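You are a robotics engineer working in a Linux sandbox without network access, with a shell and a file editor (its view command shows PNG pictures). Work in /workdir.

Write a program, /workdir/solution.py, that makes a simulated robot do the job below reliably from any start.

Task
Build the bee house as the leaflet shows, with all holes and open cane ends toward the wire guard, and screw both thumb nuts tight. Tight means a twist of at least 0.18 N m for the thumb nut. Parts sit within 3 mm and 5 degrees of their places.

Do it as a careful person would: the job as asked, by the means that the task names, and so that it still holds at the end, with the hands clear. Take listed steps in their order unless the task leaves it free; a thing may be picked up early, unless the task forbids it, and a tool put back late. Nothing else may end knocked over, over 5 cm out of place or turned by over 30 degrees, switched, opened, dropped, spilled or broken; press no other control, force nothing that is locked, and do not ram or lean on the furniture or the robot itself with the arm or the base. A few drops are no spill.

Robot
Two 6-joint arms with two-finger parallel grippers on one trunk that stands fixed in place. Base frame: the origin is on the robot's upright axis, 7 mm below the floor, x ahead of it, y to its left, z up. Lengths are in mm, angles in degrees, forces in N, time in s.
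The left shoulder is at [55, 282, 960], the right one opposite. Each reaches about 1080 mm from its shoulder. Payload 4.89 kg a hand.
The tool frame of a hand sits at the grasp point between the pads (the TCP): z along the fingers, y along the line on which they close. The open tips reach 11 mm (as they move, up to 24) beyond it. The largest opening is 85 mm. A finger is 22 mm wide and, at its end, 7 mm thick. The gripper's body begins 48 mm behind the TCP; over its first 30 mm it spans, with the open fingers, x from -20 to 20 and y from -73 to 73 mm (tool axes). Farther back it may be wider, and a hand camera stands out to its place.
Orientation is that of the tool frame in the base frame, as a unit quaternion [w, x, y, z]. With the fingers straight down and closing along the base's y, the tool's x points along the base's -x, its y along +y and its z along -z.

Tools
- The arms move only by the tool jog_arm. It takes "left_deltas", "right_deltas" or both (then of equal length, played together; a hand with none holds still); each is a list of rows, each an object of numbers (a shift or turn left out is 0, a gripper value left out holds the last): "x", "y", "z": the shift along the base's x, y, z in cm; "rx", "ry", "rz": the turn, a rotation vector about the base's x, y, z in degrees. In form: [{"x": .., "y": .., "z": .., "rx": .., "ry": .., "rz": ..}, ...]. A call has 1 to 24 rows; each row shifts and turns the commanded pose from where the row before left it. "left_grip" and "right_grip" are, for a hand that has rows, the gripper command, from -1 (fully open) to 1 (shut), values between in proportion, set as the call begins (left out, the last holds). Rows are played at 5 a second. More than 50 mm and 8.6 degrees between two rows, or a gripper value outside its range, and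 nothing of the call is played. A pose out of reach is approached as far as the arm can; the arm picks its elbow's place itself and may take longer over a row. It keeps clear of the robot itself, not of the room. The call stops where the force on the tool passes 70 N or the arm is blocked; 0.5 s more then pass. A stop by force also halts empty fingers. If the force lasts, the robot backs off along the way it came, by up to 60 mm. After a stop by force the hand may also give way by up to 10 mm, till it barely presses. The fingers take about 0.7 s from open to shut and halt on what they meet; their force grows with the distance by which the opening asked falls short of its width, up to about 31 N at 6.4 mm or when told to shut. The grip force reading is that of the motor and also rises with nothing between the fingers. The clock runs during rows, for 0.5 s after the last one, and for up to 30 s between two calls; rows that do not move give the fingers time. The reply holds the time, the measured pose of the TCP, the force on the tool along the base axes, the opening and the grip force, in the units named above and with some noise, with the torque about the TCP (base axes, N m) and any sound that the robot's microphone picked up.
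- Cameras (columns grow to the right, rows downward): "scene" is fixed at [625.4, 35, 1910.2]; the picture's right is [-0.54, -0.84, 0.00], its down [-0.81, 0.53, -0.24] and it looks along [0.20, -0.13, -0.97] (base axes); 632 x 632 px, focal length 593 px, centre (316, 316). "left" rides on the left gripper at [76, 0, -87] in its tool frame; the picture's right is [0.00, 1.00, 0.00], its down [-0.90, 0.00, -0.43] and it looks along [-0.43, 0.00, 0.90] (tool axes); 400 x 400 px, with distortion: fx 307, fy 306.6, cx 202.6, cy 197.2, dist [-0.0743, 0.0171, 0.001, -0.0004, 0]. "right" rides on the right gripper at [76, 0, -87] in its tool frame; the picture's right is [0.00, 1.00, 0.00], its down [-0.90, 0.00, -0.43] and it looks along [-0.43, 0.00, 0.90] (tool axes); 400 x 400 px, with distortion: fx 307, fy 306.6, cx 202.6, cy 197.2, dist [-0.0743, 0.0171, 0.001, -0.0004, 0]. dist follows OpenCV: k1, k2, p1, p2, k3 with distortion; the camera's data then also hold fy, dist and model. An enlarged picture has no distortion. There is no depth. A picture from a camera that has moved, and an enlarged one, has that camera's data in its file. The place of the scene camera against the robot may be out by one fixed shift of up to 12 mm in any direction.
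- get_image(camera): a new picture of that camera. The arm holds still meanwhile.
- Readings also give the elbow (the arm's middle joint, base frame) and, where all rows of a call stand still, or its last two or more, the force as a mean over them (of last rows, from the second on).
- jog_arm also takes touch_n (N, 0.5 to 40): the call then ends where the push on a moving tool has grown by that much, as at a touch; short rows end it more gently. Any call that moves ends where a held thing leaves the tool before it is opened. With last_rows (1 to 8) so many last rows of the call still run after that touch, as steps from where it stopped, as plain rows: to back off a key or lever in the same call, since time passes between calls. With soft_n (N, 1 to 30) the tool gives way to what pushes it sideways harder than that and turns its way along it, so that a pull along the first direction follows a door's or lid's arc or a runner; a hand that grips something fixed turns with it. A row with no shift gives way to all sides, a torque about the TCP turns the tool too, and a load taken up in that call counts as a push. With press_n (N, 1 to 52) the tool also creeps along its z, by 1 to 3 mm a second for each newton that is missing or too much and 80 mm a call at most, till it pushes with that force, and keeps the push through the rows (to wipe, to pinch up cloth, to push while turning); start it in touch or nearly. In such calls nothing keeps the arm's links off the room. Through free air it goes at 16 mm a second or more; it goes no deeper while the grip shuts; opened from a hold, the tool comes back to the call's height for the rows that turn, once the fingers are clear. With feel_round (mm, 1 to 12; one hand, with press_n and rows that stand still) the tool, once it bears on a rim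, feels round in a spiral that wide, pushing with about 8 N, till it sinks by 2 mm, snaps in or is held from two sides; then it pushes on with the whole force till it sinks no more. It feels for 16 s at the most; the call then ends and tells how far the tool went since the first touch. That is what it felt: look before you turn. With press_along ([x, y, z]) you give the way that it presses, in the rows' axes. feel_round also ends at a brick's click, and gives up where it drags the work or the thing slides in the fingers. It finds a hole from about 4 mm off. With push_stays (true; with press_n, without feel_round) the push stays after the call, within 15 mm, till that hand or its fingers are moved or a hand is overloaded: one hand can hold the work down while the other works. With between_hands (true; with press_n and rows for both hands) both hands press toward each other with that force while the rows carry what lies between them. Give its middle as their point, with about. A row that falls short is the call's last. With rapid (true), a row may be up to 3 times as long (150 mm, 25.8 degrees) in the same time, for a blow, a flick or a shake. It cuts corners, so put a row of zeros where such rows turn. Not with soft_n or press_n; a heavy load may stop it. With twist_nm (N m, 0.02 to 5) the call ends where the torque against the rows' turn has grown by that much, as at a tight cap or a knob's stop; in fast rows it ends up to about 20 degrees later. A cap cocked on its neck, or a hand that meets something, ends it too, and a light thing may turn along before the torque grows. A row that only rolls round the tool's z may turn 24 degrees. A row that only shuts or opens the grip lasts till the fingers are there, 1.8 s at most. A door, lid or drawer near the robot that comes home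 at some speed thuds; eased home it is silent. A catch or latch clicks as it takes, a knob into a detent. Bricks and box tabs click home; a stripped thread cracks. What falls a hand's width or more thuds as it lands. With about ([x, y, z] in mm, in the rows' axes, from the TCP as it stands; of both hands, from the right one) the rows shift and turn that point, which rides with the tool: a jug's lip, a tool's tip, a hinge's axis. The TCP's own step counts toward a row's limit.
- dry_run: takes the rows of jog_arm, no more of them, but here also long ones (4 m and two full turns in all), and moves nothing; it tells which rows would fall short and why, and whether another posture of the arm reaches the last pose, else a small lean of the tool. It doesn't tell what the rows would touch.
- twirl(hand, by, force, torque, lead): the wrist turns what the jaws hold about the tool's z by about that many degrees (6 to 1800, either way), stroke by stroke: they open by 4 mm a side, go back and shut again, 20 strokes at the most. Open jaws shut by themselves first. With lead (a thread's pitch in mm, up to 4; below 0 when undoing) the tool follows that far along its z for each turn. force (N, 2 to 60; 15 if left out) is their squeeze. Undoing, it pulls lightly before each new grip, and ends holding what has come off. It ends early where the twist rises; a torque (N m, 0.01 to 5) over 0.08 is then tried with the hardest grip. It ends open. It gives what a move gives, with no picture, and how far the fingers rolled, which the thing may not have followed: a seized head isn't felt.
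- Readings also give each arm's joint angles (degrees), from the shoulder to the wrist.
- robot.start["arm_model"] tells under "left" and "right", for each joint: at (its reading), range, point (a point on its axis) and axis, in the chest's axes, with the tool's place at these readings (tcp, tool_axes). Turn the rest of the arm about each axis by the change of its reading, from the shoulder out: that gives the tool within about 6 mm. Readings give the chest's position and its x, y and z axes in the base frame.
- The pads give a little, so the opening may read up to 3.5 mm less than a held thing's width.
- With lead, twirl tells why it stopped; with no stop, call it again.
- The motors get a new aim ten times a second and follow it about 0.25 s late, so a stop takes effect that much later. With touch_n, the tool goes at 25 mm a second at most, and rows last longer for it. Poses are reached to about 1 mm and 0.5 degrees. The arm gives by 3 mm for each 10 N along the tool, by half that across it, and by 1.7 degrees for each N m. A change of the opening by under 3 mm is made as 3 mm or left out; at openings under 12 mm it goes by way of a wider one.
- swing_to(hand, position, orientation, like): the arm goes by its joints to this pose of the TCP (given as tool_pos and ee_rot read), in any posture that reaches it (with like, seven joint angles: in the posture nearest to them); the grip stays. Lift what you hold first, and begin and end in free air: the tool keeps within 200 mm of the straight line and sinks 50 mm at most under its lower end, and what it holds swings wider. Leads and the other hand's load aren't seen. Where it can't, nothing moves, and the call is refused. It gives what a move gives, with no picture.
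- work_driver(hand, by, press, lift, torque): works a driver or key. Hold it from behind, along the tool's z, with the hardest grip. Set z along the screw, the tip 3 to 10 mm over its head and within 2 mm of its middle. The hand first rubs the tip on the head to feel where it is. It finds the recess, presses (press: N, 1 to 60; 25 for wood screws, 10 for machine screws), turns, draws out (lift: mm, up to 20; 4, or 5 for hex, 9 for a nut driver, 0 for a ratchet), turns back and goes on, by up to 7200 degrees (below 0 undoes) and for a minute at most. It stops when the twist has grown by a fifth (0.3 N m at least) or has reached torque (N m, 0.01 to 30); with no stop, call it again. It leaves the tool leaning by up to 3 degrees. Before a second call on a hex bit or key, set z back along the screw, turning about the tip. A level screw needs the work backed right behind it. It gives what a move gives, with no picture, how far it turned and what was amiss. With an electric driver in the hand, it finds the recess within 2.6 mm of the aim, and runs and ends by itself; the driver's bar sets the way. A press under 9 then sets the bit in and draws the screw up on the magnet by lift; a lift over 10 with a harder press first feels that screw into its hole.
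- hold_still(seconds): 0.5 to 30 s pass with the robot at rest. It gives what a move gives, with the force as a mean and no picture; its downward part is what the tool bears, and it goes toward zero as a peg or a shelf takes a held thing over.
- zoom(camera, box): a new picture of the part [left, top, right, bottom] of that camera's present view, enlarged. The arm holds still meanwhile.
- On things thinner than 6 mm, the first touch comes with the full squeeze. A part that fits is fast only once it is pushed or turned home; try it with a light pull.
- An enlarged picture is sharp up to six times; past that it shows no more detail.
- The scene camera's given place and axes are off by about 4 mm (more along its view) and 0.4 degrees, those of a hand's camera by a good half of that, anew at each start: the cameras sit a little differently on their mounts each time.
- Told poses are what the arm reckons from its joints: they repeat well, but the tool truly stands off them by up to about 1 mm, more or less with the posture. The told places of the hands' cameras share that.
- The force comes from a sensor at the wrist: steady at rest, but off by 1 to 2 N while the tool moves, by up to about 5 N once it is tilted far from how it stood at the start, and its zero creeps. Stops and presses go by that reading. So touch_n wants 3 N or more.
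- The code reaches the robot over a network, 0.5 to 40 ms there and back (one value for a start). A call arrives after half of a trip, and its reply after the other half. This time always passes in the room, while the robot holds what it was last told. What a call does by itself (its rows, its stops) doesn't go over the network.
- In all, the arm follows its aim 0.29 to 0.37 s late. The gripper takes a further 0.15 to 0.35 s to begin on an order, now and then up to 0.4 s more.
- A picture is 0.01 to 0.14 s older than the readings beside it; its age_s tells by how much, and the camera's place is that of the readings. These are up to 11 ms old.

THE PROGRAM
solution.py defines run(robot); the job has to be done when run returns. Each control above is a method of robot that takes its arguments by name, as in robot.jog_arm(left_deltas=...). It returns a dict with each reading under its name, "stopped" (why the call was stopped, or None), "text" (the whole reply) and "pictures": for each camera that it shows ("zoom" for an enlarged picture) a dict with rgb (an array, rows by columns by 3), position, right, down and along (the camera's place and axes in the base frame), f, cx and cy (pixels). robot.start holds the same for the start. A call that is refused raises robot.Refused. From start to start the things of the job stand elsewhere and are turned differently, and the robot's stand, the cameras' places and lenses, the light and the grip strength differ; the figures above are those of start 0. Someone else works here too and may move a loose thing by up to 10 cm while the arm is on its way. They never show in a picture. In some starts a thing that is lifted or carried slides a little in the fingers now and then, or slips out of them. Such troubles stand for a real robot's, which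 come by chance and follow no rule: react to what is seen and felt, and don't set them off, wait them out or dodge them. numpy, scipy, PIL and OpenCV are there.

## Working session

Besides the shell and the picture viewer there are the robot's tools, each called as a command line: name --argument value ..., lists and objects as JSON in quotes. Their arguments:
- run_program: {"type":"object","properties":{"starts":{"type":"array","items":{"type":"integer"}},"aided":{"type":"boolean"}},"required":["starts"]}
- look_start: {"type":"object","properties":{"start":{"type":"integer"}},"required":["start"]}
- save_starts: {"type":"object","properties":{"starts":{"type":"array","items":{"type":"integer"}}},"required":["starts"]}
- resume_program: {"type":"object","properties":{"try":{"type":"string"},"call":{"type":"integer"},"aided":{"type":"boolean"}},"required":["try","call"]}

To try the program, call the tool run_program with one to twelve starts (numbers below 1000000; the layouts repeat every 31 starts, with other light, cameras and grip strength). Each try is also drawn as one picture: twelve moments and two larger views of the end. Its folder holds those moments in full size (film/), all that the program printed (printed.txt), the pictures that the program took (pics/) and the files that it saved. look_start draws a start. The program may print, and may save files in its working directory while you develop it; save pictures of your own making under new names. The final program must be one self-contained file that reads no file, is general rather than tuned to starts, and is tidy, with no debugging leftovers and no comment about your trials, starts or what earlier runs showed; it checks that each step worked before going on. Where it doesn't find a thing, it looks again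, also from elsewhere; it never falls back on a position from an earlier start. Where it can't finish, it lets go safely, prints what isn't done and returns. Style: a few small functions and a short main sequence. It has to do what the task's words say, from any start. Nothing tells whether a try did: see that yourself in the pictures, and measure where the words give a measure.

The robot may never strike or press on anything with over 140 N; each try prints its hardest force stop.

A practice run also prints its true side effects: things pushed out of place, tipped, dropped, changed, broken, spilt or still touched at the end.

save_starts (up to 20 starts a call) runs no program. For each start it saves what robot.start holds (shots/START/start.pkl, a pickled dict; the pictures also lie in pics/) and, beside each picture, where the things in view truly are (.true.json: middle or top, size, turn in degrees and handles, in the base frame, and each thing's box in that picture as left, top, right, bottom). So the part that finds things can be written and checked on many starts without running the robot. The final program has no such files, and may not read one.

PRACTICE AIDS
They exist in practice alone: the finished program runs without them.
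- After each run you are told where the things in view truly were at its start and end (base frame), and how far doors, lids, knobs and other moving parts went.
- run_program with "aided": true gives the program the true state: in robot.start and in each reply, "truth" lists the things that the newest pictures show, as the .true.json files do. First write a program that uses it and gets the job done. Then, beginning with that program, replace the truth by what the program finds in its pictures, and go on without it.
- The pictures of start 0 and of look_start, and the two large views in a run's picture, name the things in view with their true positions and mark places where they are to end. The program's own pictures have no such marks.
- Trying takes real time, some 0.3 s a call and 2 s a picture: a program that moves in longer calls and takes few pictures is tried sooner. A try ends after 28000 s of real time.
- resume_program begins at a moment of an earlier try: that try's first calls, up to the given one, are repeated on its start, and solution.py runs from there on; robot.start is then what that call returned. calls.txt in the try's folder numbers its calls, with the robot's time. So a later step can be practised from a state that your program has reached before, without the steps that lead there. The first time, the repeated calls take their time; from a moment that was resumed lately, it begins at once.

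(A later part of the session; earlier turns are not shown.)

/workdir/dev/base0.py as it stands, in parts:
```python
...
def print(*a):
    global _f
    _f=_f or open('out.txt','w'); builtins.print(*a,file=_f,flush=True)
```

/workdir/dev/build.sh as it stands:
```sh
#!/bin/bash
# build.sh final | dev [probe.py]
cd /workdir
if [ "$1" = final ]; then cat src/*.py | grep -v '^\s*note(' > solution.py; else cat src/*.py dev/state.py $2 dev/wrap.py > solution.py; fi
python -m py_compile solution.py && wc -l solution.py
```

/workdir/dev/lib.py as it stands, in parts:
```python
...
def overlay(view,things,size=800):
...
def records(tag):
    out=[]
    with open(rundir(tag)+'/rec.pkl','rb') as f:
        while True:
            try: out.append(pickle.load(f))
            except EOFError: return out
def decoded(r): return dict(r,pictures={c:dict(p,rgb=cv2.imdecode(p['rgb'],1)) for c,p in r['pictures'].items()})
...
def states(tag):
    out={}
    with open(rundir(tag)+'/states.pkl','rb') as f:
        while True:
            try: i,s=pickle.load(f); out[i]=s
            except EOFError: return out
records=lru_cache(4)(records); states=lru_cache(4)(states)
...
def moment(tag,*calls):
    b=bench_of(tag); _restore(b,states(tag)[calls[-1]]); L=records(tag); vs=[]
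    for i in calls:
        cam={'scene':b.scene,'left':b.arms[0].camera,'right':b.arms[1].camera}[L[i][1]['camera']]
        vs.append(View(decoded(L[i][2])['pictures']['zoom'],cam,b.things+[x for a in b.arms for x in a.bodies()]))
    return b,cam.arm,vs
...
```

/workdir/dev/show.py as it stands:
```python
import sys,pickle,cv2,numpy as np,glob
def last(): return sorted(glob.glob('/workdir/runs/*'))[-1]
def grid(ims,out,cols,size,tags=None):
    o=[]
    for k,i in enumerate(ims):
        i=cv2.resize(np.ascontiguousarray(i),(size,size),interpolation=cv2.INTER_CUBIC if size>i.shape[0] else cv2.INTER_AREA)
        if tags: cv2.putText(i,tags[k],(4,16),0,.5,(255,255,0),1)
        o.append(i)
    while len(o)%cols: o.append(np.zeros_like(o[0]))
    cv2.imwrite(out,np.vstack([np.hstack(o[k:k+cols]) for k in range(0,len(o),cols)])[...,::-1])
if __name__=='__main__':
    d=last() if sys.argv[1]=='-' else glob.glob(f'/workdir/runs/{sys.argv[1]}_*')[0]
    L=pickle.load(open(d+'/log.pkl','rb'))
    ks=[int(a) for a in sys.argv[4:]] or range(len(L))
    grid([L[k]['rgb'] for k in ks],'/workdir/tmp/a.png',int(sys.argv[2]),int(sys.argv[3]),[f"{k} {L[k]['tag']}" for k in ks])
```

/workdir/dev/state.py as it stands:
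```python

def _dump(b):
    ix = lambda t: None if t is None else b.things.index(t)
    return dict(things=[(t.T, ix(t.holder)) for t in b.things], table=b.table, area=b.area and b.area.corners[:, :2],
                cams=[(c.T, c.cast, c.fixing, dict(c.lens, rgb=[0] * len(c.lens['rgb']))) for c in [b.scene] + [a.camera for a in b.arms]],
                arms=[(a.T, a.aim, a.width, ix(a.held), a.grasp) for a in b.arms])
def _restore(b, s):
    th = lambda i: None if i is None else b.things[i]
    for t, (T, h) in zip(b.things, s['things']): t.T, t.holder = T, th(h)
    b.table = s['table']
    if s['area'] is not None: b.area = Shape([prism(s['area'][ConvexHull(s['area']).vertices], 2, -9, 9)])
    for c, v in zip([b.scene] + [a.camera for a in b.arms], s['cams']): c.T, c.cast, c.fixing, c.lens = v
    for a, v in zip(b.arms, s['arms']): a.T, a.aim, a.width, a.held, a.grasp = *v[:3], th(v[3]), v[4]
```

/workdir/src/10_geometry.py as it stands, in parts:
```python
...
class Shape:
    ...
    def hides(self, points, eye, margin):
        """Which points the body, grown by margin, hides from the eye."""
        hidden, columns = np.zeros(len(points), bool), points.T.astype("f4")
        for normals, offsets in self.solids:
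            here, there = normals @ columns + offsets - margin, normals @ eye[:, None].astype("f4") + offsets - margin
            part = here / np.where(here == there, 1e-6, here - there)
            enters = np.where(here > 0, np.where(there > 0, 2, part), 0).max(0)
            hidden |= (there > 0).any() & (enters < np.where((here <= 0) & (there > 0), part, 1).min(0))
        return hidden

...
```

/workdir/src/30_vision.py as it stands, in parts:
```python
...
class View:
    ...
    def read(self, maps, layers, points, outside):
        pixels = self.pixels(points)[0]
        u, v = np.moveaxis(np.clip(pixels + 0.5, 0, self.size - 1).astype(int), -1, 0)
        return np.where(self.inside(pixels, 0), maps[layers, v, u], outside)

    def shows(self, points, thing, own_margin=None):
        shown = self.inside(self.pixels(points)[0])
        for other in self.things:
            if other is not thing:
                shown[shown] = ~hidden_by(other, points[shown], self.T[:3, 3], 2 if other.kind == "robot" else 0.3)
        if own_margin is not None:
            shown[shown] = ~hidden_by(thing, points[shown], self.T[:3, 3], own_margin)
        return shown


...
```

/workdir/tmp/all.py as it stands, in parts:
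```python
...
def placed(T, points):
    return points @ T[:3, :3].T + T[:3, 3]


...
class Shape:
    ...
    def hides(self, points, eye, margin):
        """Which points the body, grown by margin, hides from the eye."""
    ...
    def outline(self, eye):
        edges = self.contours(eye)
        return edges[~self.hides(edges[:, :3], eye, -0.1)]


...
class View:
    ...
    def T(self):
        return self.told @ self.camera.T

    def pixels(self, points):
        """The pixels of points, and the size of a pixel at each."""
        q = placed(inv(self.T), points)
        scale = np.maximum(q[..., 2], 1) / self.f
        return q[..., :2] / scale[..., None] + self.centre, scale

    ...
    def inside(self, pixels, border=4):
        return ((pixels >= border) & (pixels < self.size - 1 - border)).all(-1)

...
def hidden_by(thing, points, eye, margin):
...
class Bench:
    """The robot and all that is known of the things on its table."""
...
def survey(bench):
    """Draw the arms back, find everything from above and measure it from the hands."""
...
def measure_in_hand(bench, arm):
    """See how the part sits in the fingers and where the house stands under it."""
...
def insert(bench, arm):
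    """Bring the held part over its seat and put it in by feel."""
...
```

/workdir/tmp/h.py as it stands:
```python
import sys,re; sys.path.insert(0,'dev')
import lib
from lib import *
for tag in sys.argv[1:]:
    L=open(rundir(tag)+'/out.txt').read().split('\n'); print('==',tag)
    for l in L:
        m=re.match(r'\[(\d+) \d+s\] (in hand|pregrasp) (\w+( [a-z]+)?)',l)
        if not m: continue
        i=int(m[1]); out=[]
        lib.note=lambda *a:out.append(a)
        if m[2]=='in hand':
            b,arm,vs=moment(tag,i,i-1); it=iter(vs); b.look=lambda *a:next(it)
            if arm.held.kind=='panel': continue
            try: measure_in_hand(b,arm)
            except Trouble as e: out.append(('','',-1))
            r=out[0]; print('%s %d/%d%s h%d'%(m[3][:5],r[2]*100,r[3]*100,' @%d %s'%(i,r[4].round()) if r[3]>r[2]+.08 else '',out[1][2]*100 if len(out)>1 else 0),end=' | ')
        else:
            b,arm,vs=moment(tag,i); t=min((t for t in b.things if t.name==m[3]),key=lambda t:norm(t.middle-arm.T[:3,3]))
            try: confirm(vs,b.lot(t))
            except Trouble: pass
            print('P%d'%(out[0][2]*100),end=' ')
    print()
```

View /workdir/tmp/a.png

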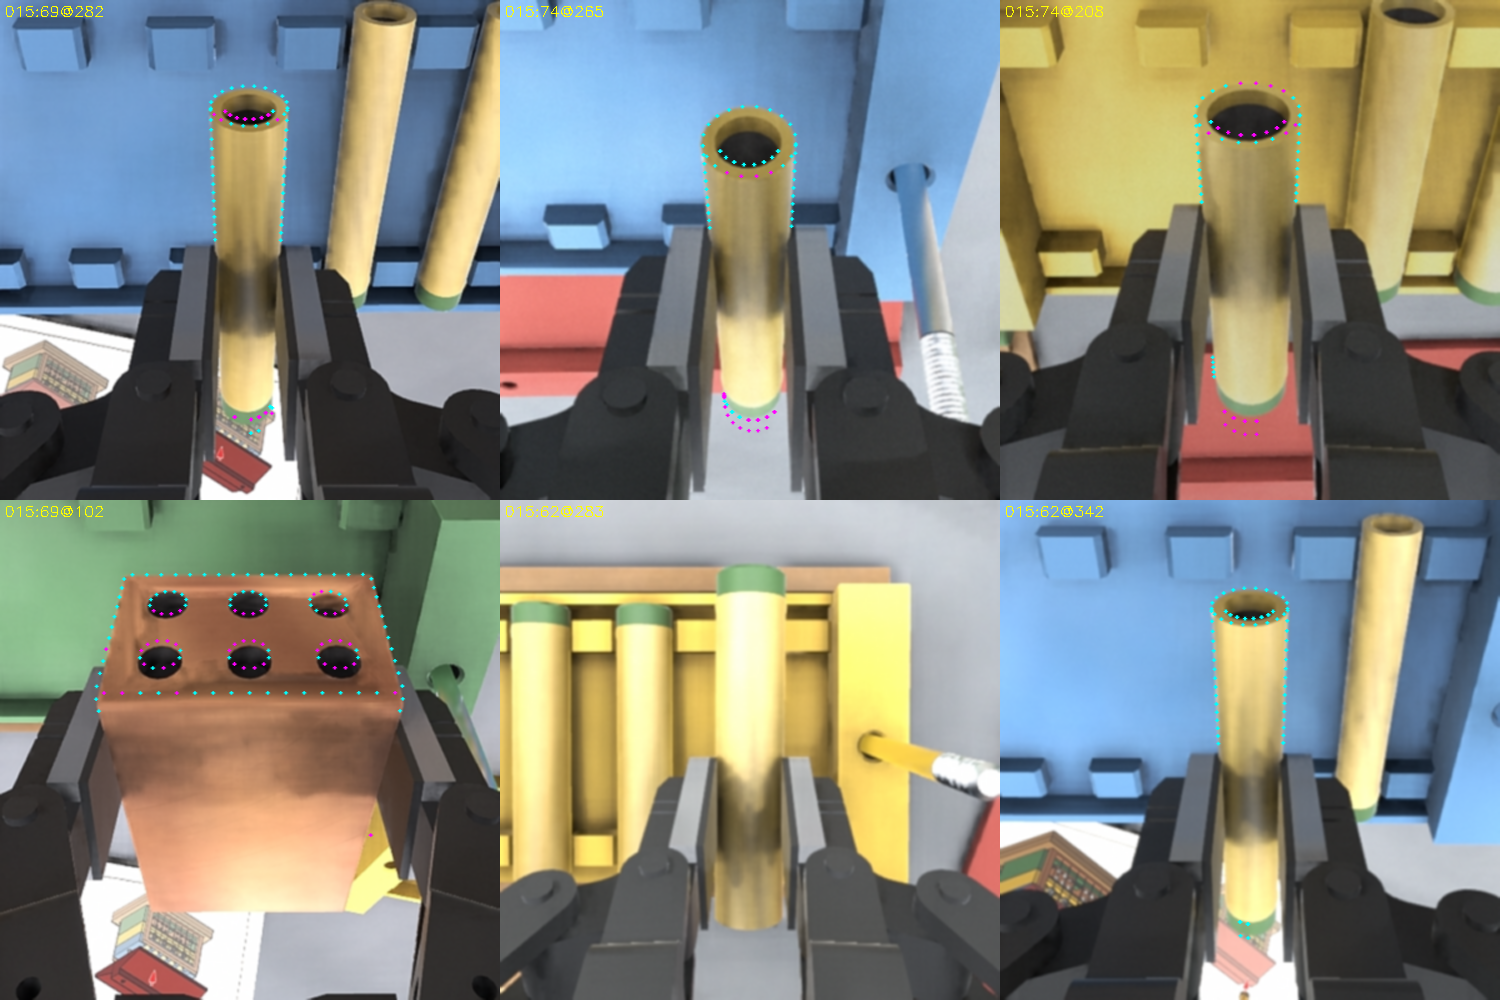

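```bash
cd /workdir && python - <<'EOF'
p='src/10_geometry.py'; s=open(p).read()
s=s.replace('hidden |= (there > 0).any() &','hidden |= (there > 12).any() &').replace('''hides from the eye."""''','''hides from the eye; the eye's own casing hides nothing."""''')
open(p,'w').write(s)
p='src/30_vision.py'; s=open(p).read()
s=s.replace('2 if other.kind == "robot" else 0.3','-1 if other.kind == "robot" else 0.3')
open(p,'w').write(s)
EOF
export OMP_NUM_THREADS=1 OPENBLAS_NUM_THREADS=1; sed -i "s/print('P%d'%(out\[0\]\[2\]\*100),end=' ')/out[0][2]<.7 and print('P%d'%(out[0][2]*100),end=' ')/; s/kind=='panel'/kind in('panel','roof')/" tmp/h.py; (python tmp/h.py 015:62 015:64 015:65 > tmp/o1 2>&1 &  python tmp/h.py 015:69 015:73 015:74 > tmp/o2 2>&1; wait); cat tmp/o1 tmp/o2 | sed 's/  */ /g'
cat > tmp/v.py <<'EOF'
import sys,re; sys.path.insert(0,'dev')
import lib
from lib import *
lib.note=lambda *a:None
ims=[];labs=[]
for a in sys.argv[1:]:
    tag,i=a.split('@'); i=int(i)
    b,arm,vs=moment(tag,i,i-1); it=iter(vs); b.look=lambda *a:next(it); measure_in_hand(b,arm); ims.append(overlay(vs[0],[arm.held],500)); labs.append(a)
tiles(ims,'tmp/a.png',3,500,labs)
EOF
python tmp/v.py 015:69@282 015:74@265 015:74@208 015:69@102 015:64@142 015:64@152
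```

```text
== 015:62
green 72/74 h90 | drill 84/86 h84 | P0 drill 63/65 h85 | yello 87/0 h64 | yello 69/69 h85 | thick 84/84 h81 | thick 83/86 h78 | thick 82/82 h75 | thick 0/0 h-100 | blue 67/67 h70 | thin 69/51 h74 | thin 70/78 @342 [ 0. 3. -3. 2. 0. -0.] h70 | thin 73/76 h68 | thin 56/72 @378 [ 0. 0. -1. -1. 0. -0.] h73 | thin 76/83 h0 | thin 0/0 h-100 | P65 
== 015:64
green 81/83 h91 | drill 53/57 h81 | P0 drill 89/0 h72 | yello 13/72 @142 [ -0. -6. -15. -17. 0. 0.] h82 | yello 36/68 @147 [ 0. 13. 4. 11. 0. 1.] h71 | yello 57/68 @152 [ 0. 6. -2. 2. -0. 0.] h83 | yello 55/68 @161 [ 0. 6. -2. 2. -0. 0.] h82 | yello 53/68 @169 [ 0. 5. -2. 1. 0. 0.] h79 | P34 
== 015:65
green 85/0 h0 | drill 86/0 h87 | drill 83/83 h84 | yello 73/75 h87 | thick 79/78 h67 | thick 79/81 h76 | thick 78/80 h78 | thick 84/84 h73 | P1 blue 80/81 h86 | thin 76/78 h67 | thin 78/78 h72 | thin 81/82 h82 | thin 72/78 h73 | thin 87/0 h73 | 
== 015:69
green 78/79 h93 | drill 49/82 @102 [-0. -1. -3. -4. -0. 0.] h79 | drill 88/0 h73 | yello 70/71 h88 | thick 81/82 h76 | thick 83/84 h73 | thick 86/0 h73 | thick 69/76 h83 | blue 78/78 h71 | thin 81/81 h76 | thin 71/73 h74 | thin 50/70 @282 [-0. 0. -2. -2. -0. 0.] h74 | thin 51/77 @288 [-0. 3. -2. 6. -0. -0.] h68 | thin 72/75 h69 | thin 79/82 h0 | thin 79/55 h62 | 
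== 015:73
green 83/84 h90 | drill 87/0 h84 | drill 87/0 h77 | yello 79/79 h70 | yello 72/73 h84 | thick 84/84 h76 | thick 85/85 h78 | thick 83/84 h72 | thick 82/87 h0 | thick 86/0 h72 | blue 83/85 h0 | thin 78/54 h79 | thin 79/82 h81 | thin 73/73 h79 | thin 79/79 h80 | thin 78/84 h0 | thin 87/0 h70 | 
== 015:74
green 84/84 h0 | drill 84/73 h88 | drill 88/0 h79 | yello 66/48 h86 | thick 78/77 h70 | thick 79/79 h75 | thick 49/77 @208 [ 0. 1. -2. -3. -0. -0.] h69 | thick 82/83 h68 | blue 76/79 h73 | thin 46/78 @265 [ 0. -0. -1. -2. 0. 0.] h67 | thin 47/73 @270 [-0. 2. 1. 6. 0. -0.] h57 | thin 72/81 @287 [-0. 2. -2. 1. 0. 0.] h75 | thin 72/80 @303 [ 0. 2. -2. 1. -0. 0.] h76 | thin 80/77 h79 | thin 72/76 h69 | thin 76/84 h64 | thin 55/87 @363 [-0. -1. -5. 4. -0. -0.] h69 | P60 
```

View /workdir/tmp/a.png

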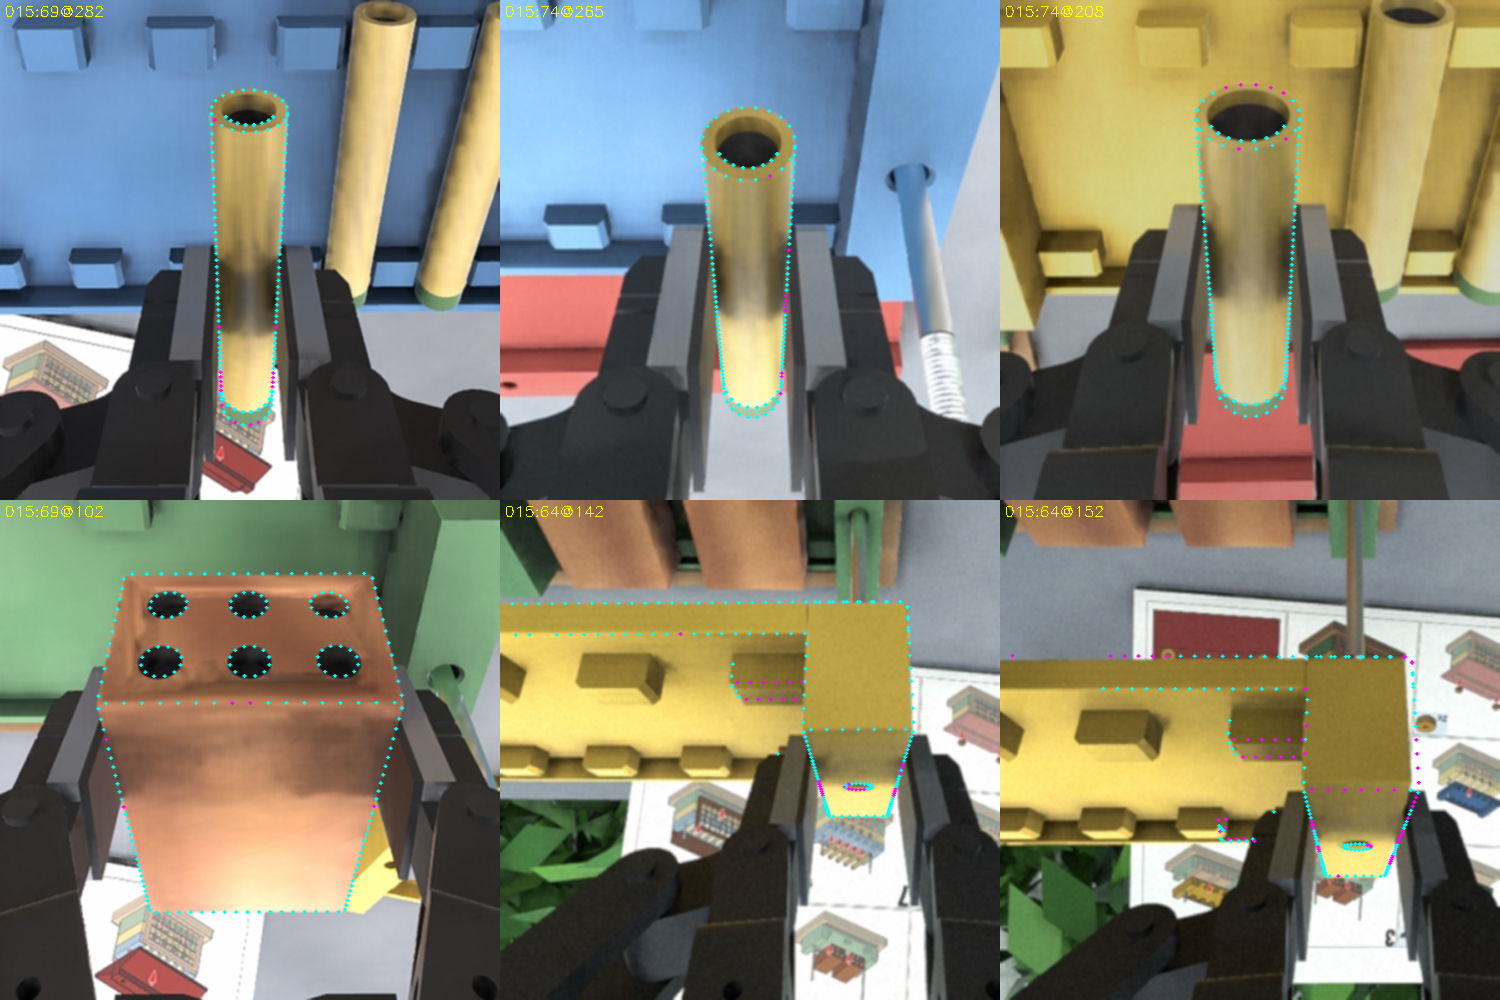

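```bash
cd /workdir && cat > tmp/g.py <<'EOF'
import sys,re; sys.path.insert(0,'dev')
from lib import *
for tag,i in (('015:62',283),('015:64',152),('015:74',81)):
    i=min(states(tag),key=lambda k:abs(k-i))
    b,arm,vs=moment(tag,i); v=vs[0]; t=arm.held or b.floor; eye=v.T[:3,3]
    e=t.shape.outline(placed(inv(t.T),eye)); p=placed(t.T,e[:,:3]); print(tag,i,len(t.shape.edges),len(p),v.inside(v.pixels(p)[0]).sum(),placed(inv(arm.T),eye),placed(inv(t.T),eye))
    for k,o in enumerate(v.things):
        if o is not t:
            h=hidden_by(o,p,eye,-1).sum()
            if h:
                print('   ',k,o.name,h)
                for j,s in enumerate(o.shape.solids):
                    c=copy(o.shape); c.solids=[s]; n=c.hides(placed(inv(o.T),p),placed(inv(o.T),eye),-1).sum()
                    if n: print('        solid',j,n,(s[0]@placed(inv(o.T),eye)+s[1][:,0]).max())
EOF
python tmp/g.py
```

```text
015:62 283 96 130 130 [ 74.18   1.5  -90.51] [  1.5   11.22 133.21]
    0 leaflet 130
        solid 0 130 33.564949594671866
    29 robot 1
        solid 7 1 56.17688682375956
015:64 152 1012 685 364 [ 75.84  -1.49 -90.11] [ -88.83 -141.19   60.46]
    0 leaflet 134
        solid 0 134 97.75713140974995
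    23 robot 27
        solid 0 14 76.85845252409564
        solid 2 16 76.35845252409564
015:74 81 976 508 149 [ 77.79   1.36 -90.22] [ 89.64 -27.74 152.68]
    23 robot 35
        solid 1 13 76.96527750624455
        solid 3 16 76.46527750624455
        solid 5 19 63.79426285198272
```

```bash
cd /workdir && python -m pyflakes --version 2>/dev/null; dev/build.sh dev && cat > tmp/g.py <<'EOF'
import sys,re; sys.path.insert(0,'dev')
from lib import *
import lib
# smoke test: replay the first pictures
class Fake:
    class Refused(Exception): pass
    def __init__(s,tag):
        s.L=records(tag); s.start=decoded(s.L[0][2]); s.st=dict(s.start); s.pics=[decoded(r[2]) for r in s.L[:30] if r[0]=='zoom']
    def jog_arm(s,**k):
        for a in lib.B.arms:
            if a.name+'_deltas' in k:
                s.st[a.name+'_tool_pos']=a.aim[:3,3]; s.st[a.name+'_ee_rot']=np.roll(Rotation.from_matrix(a.aim[:3,:3]).as_quat(),1)
        return dict(s.st,stopped=None)
    def zoom(s,**k):
        if not s.pics: raise End
        return s.pics.pop(0)
r=Fake('015:73'); lib.B=b=Bench(r)
try: survey(b)
except End: print('end')
EOF
export OMP_NUM_THREADS=1; time python tmp/g.py
```

```text
1670 solution.py
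coarse scene leaflet 0.69
coarse scene roof 0.82
coarse scene floor 0.68
coarse scene cane rack 0.52
coarse scene green tray 0.63
coarse scene yellow tray 0.68
coarse scene blue tray 0.71
coarse scene panel stand 0.77
coarse scene drilled block 0.82
coarse scene drilled block 0.67
coarse scene thumb nut 0.77
coarse scene thumb nut 0.77
either [0.71 0.86]
inspect blue tray left 0.86 [666.75 174.57   5.07  -0.     0.    91.92]
mount left [ 1.35  2.42 -2.22  0.02 -0.06  0.17] [np.float64(0.87), np.float64(0.82), np.float64(0.87)] 744.2840777416235
end
real	0m47.556s
user	0m45.392s
sys	0m0.366s
```

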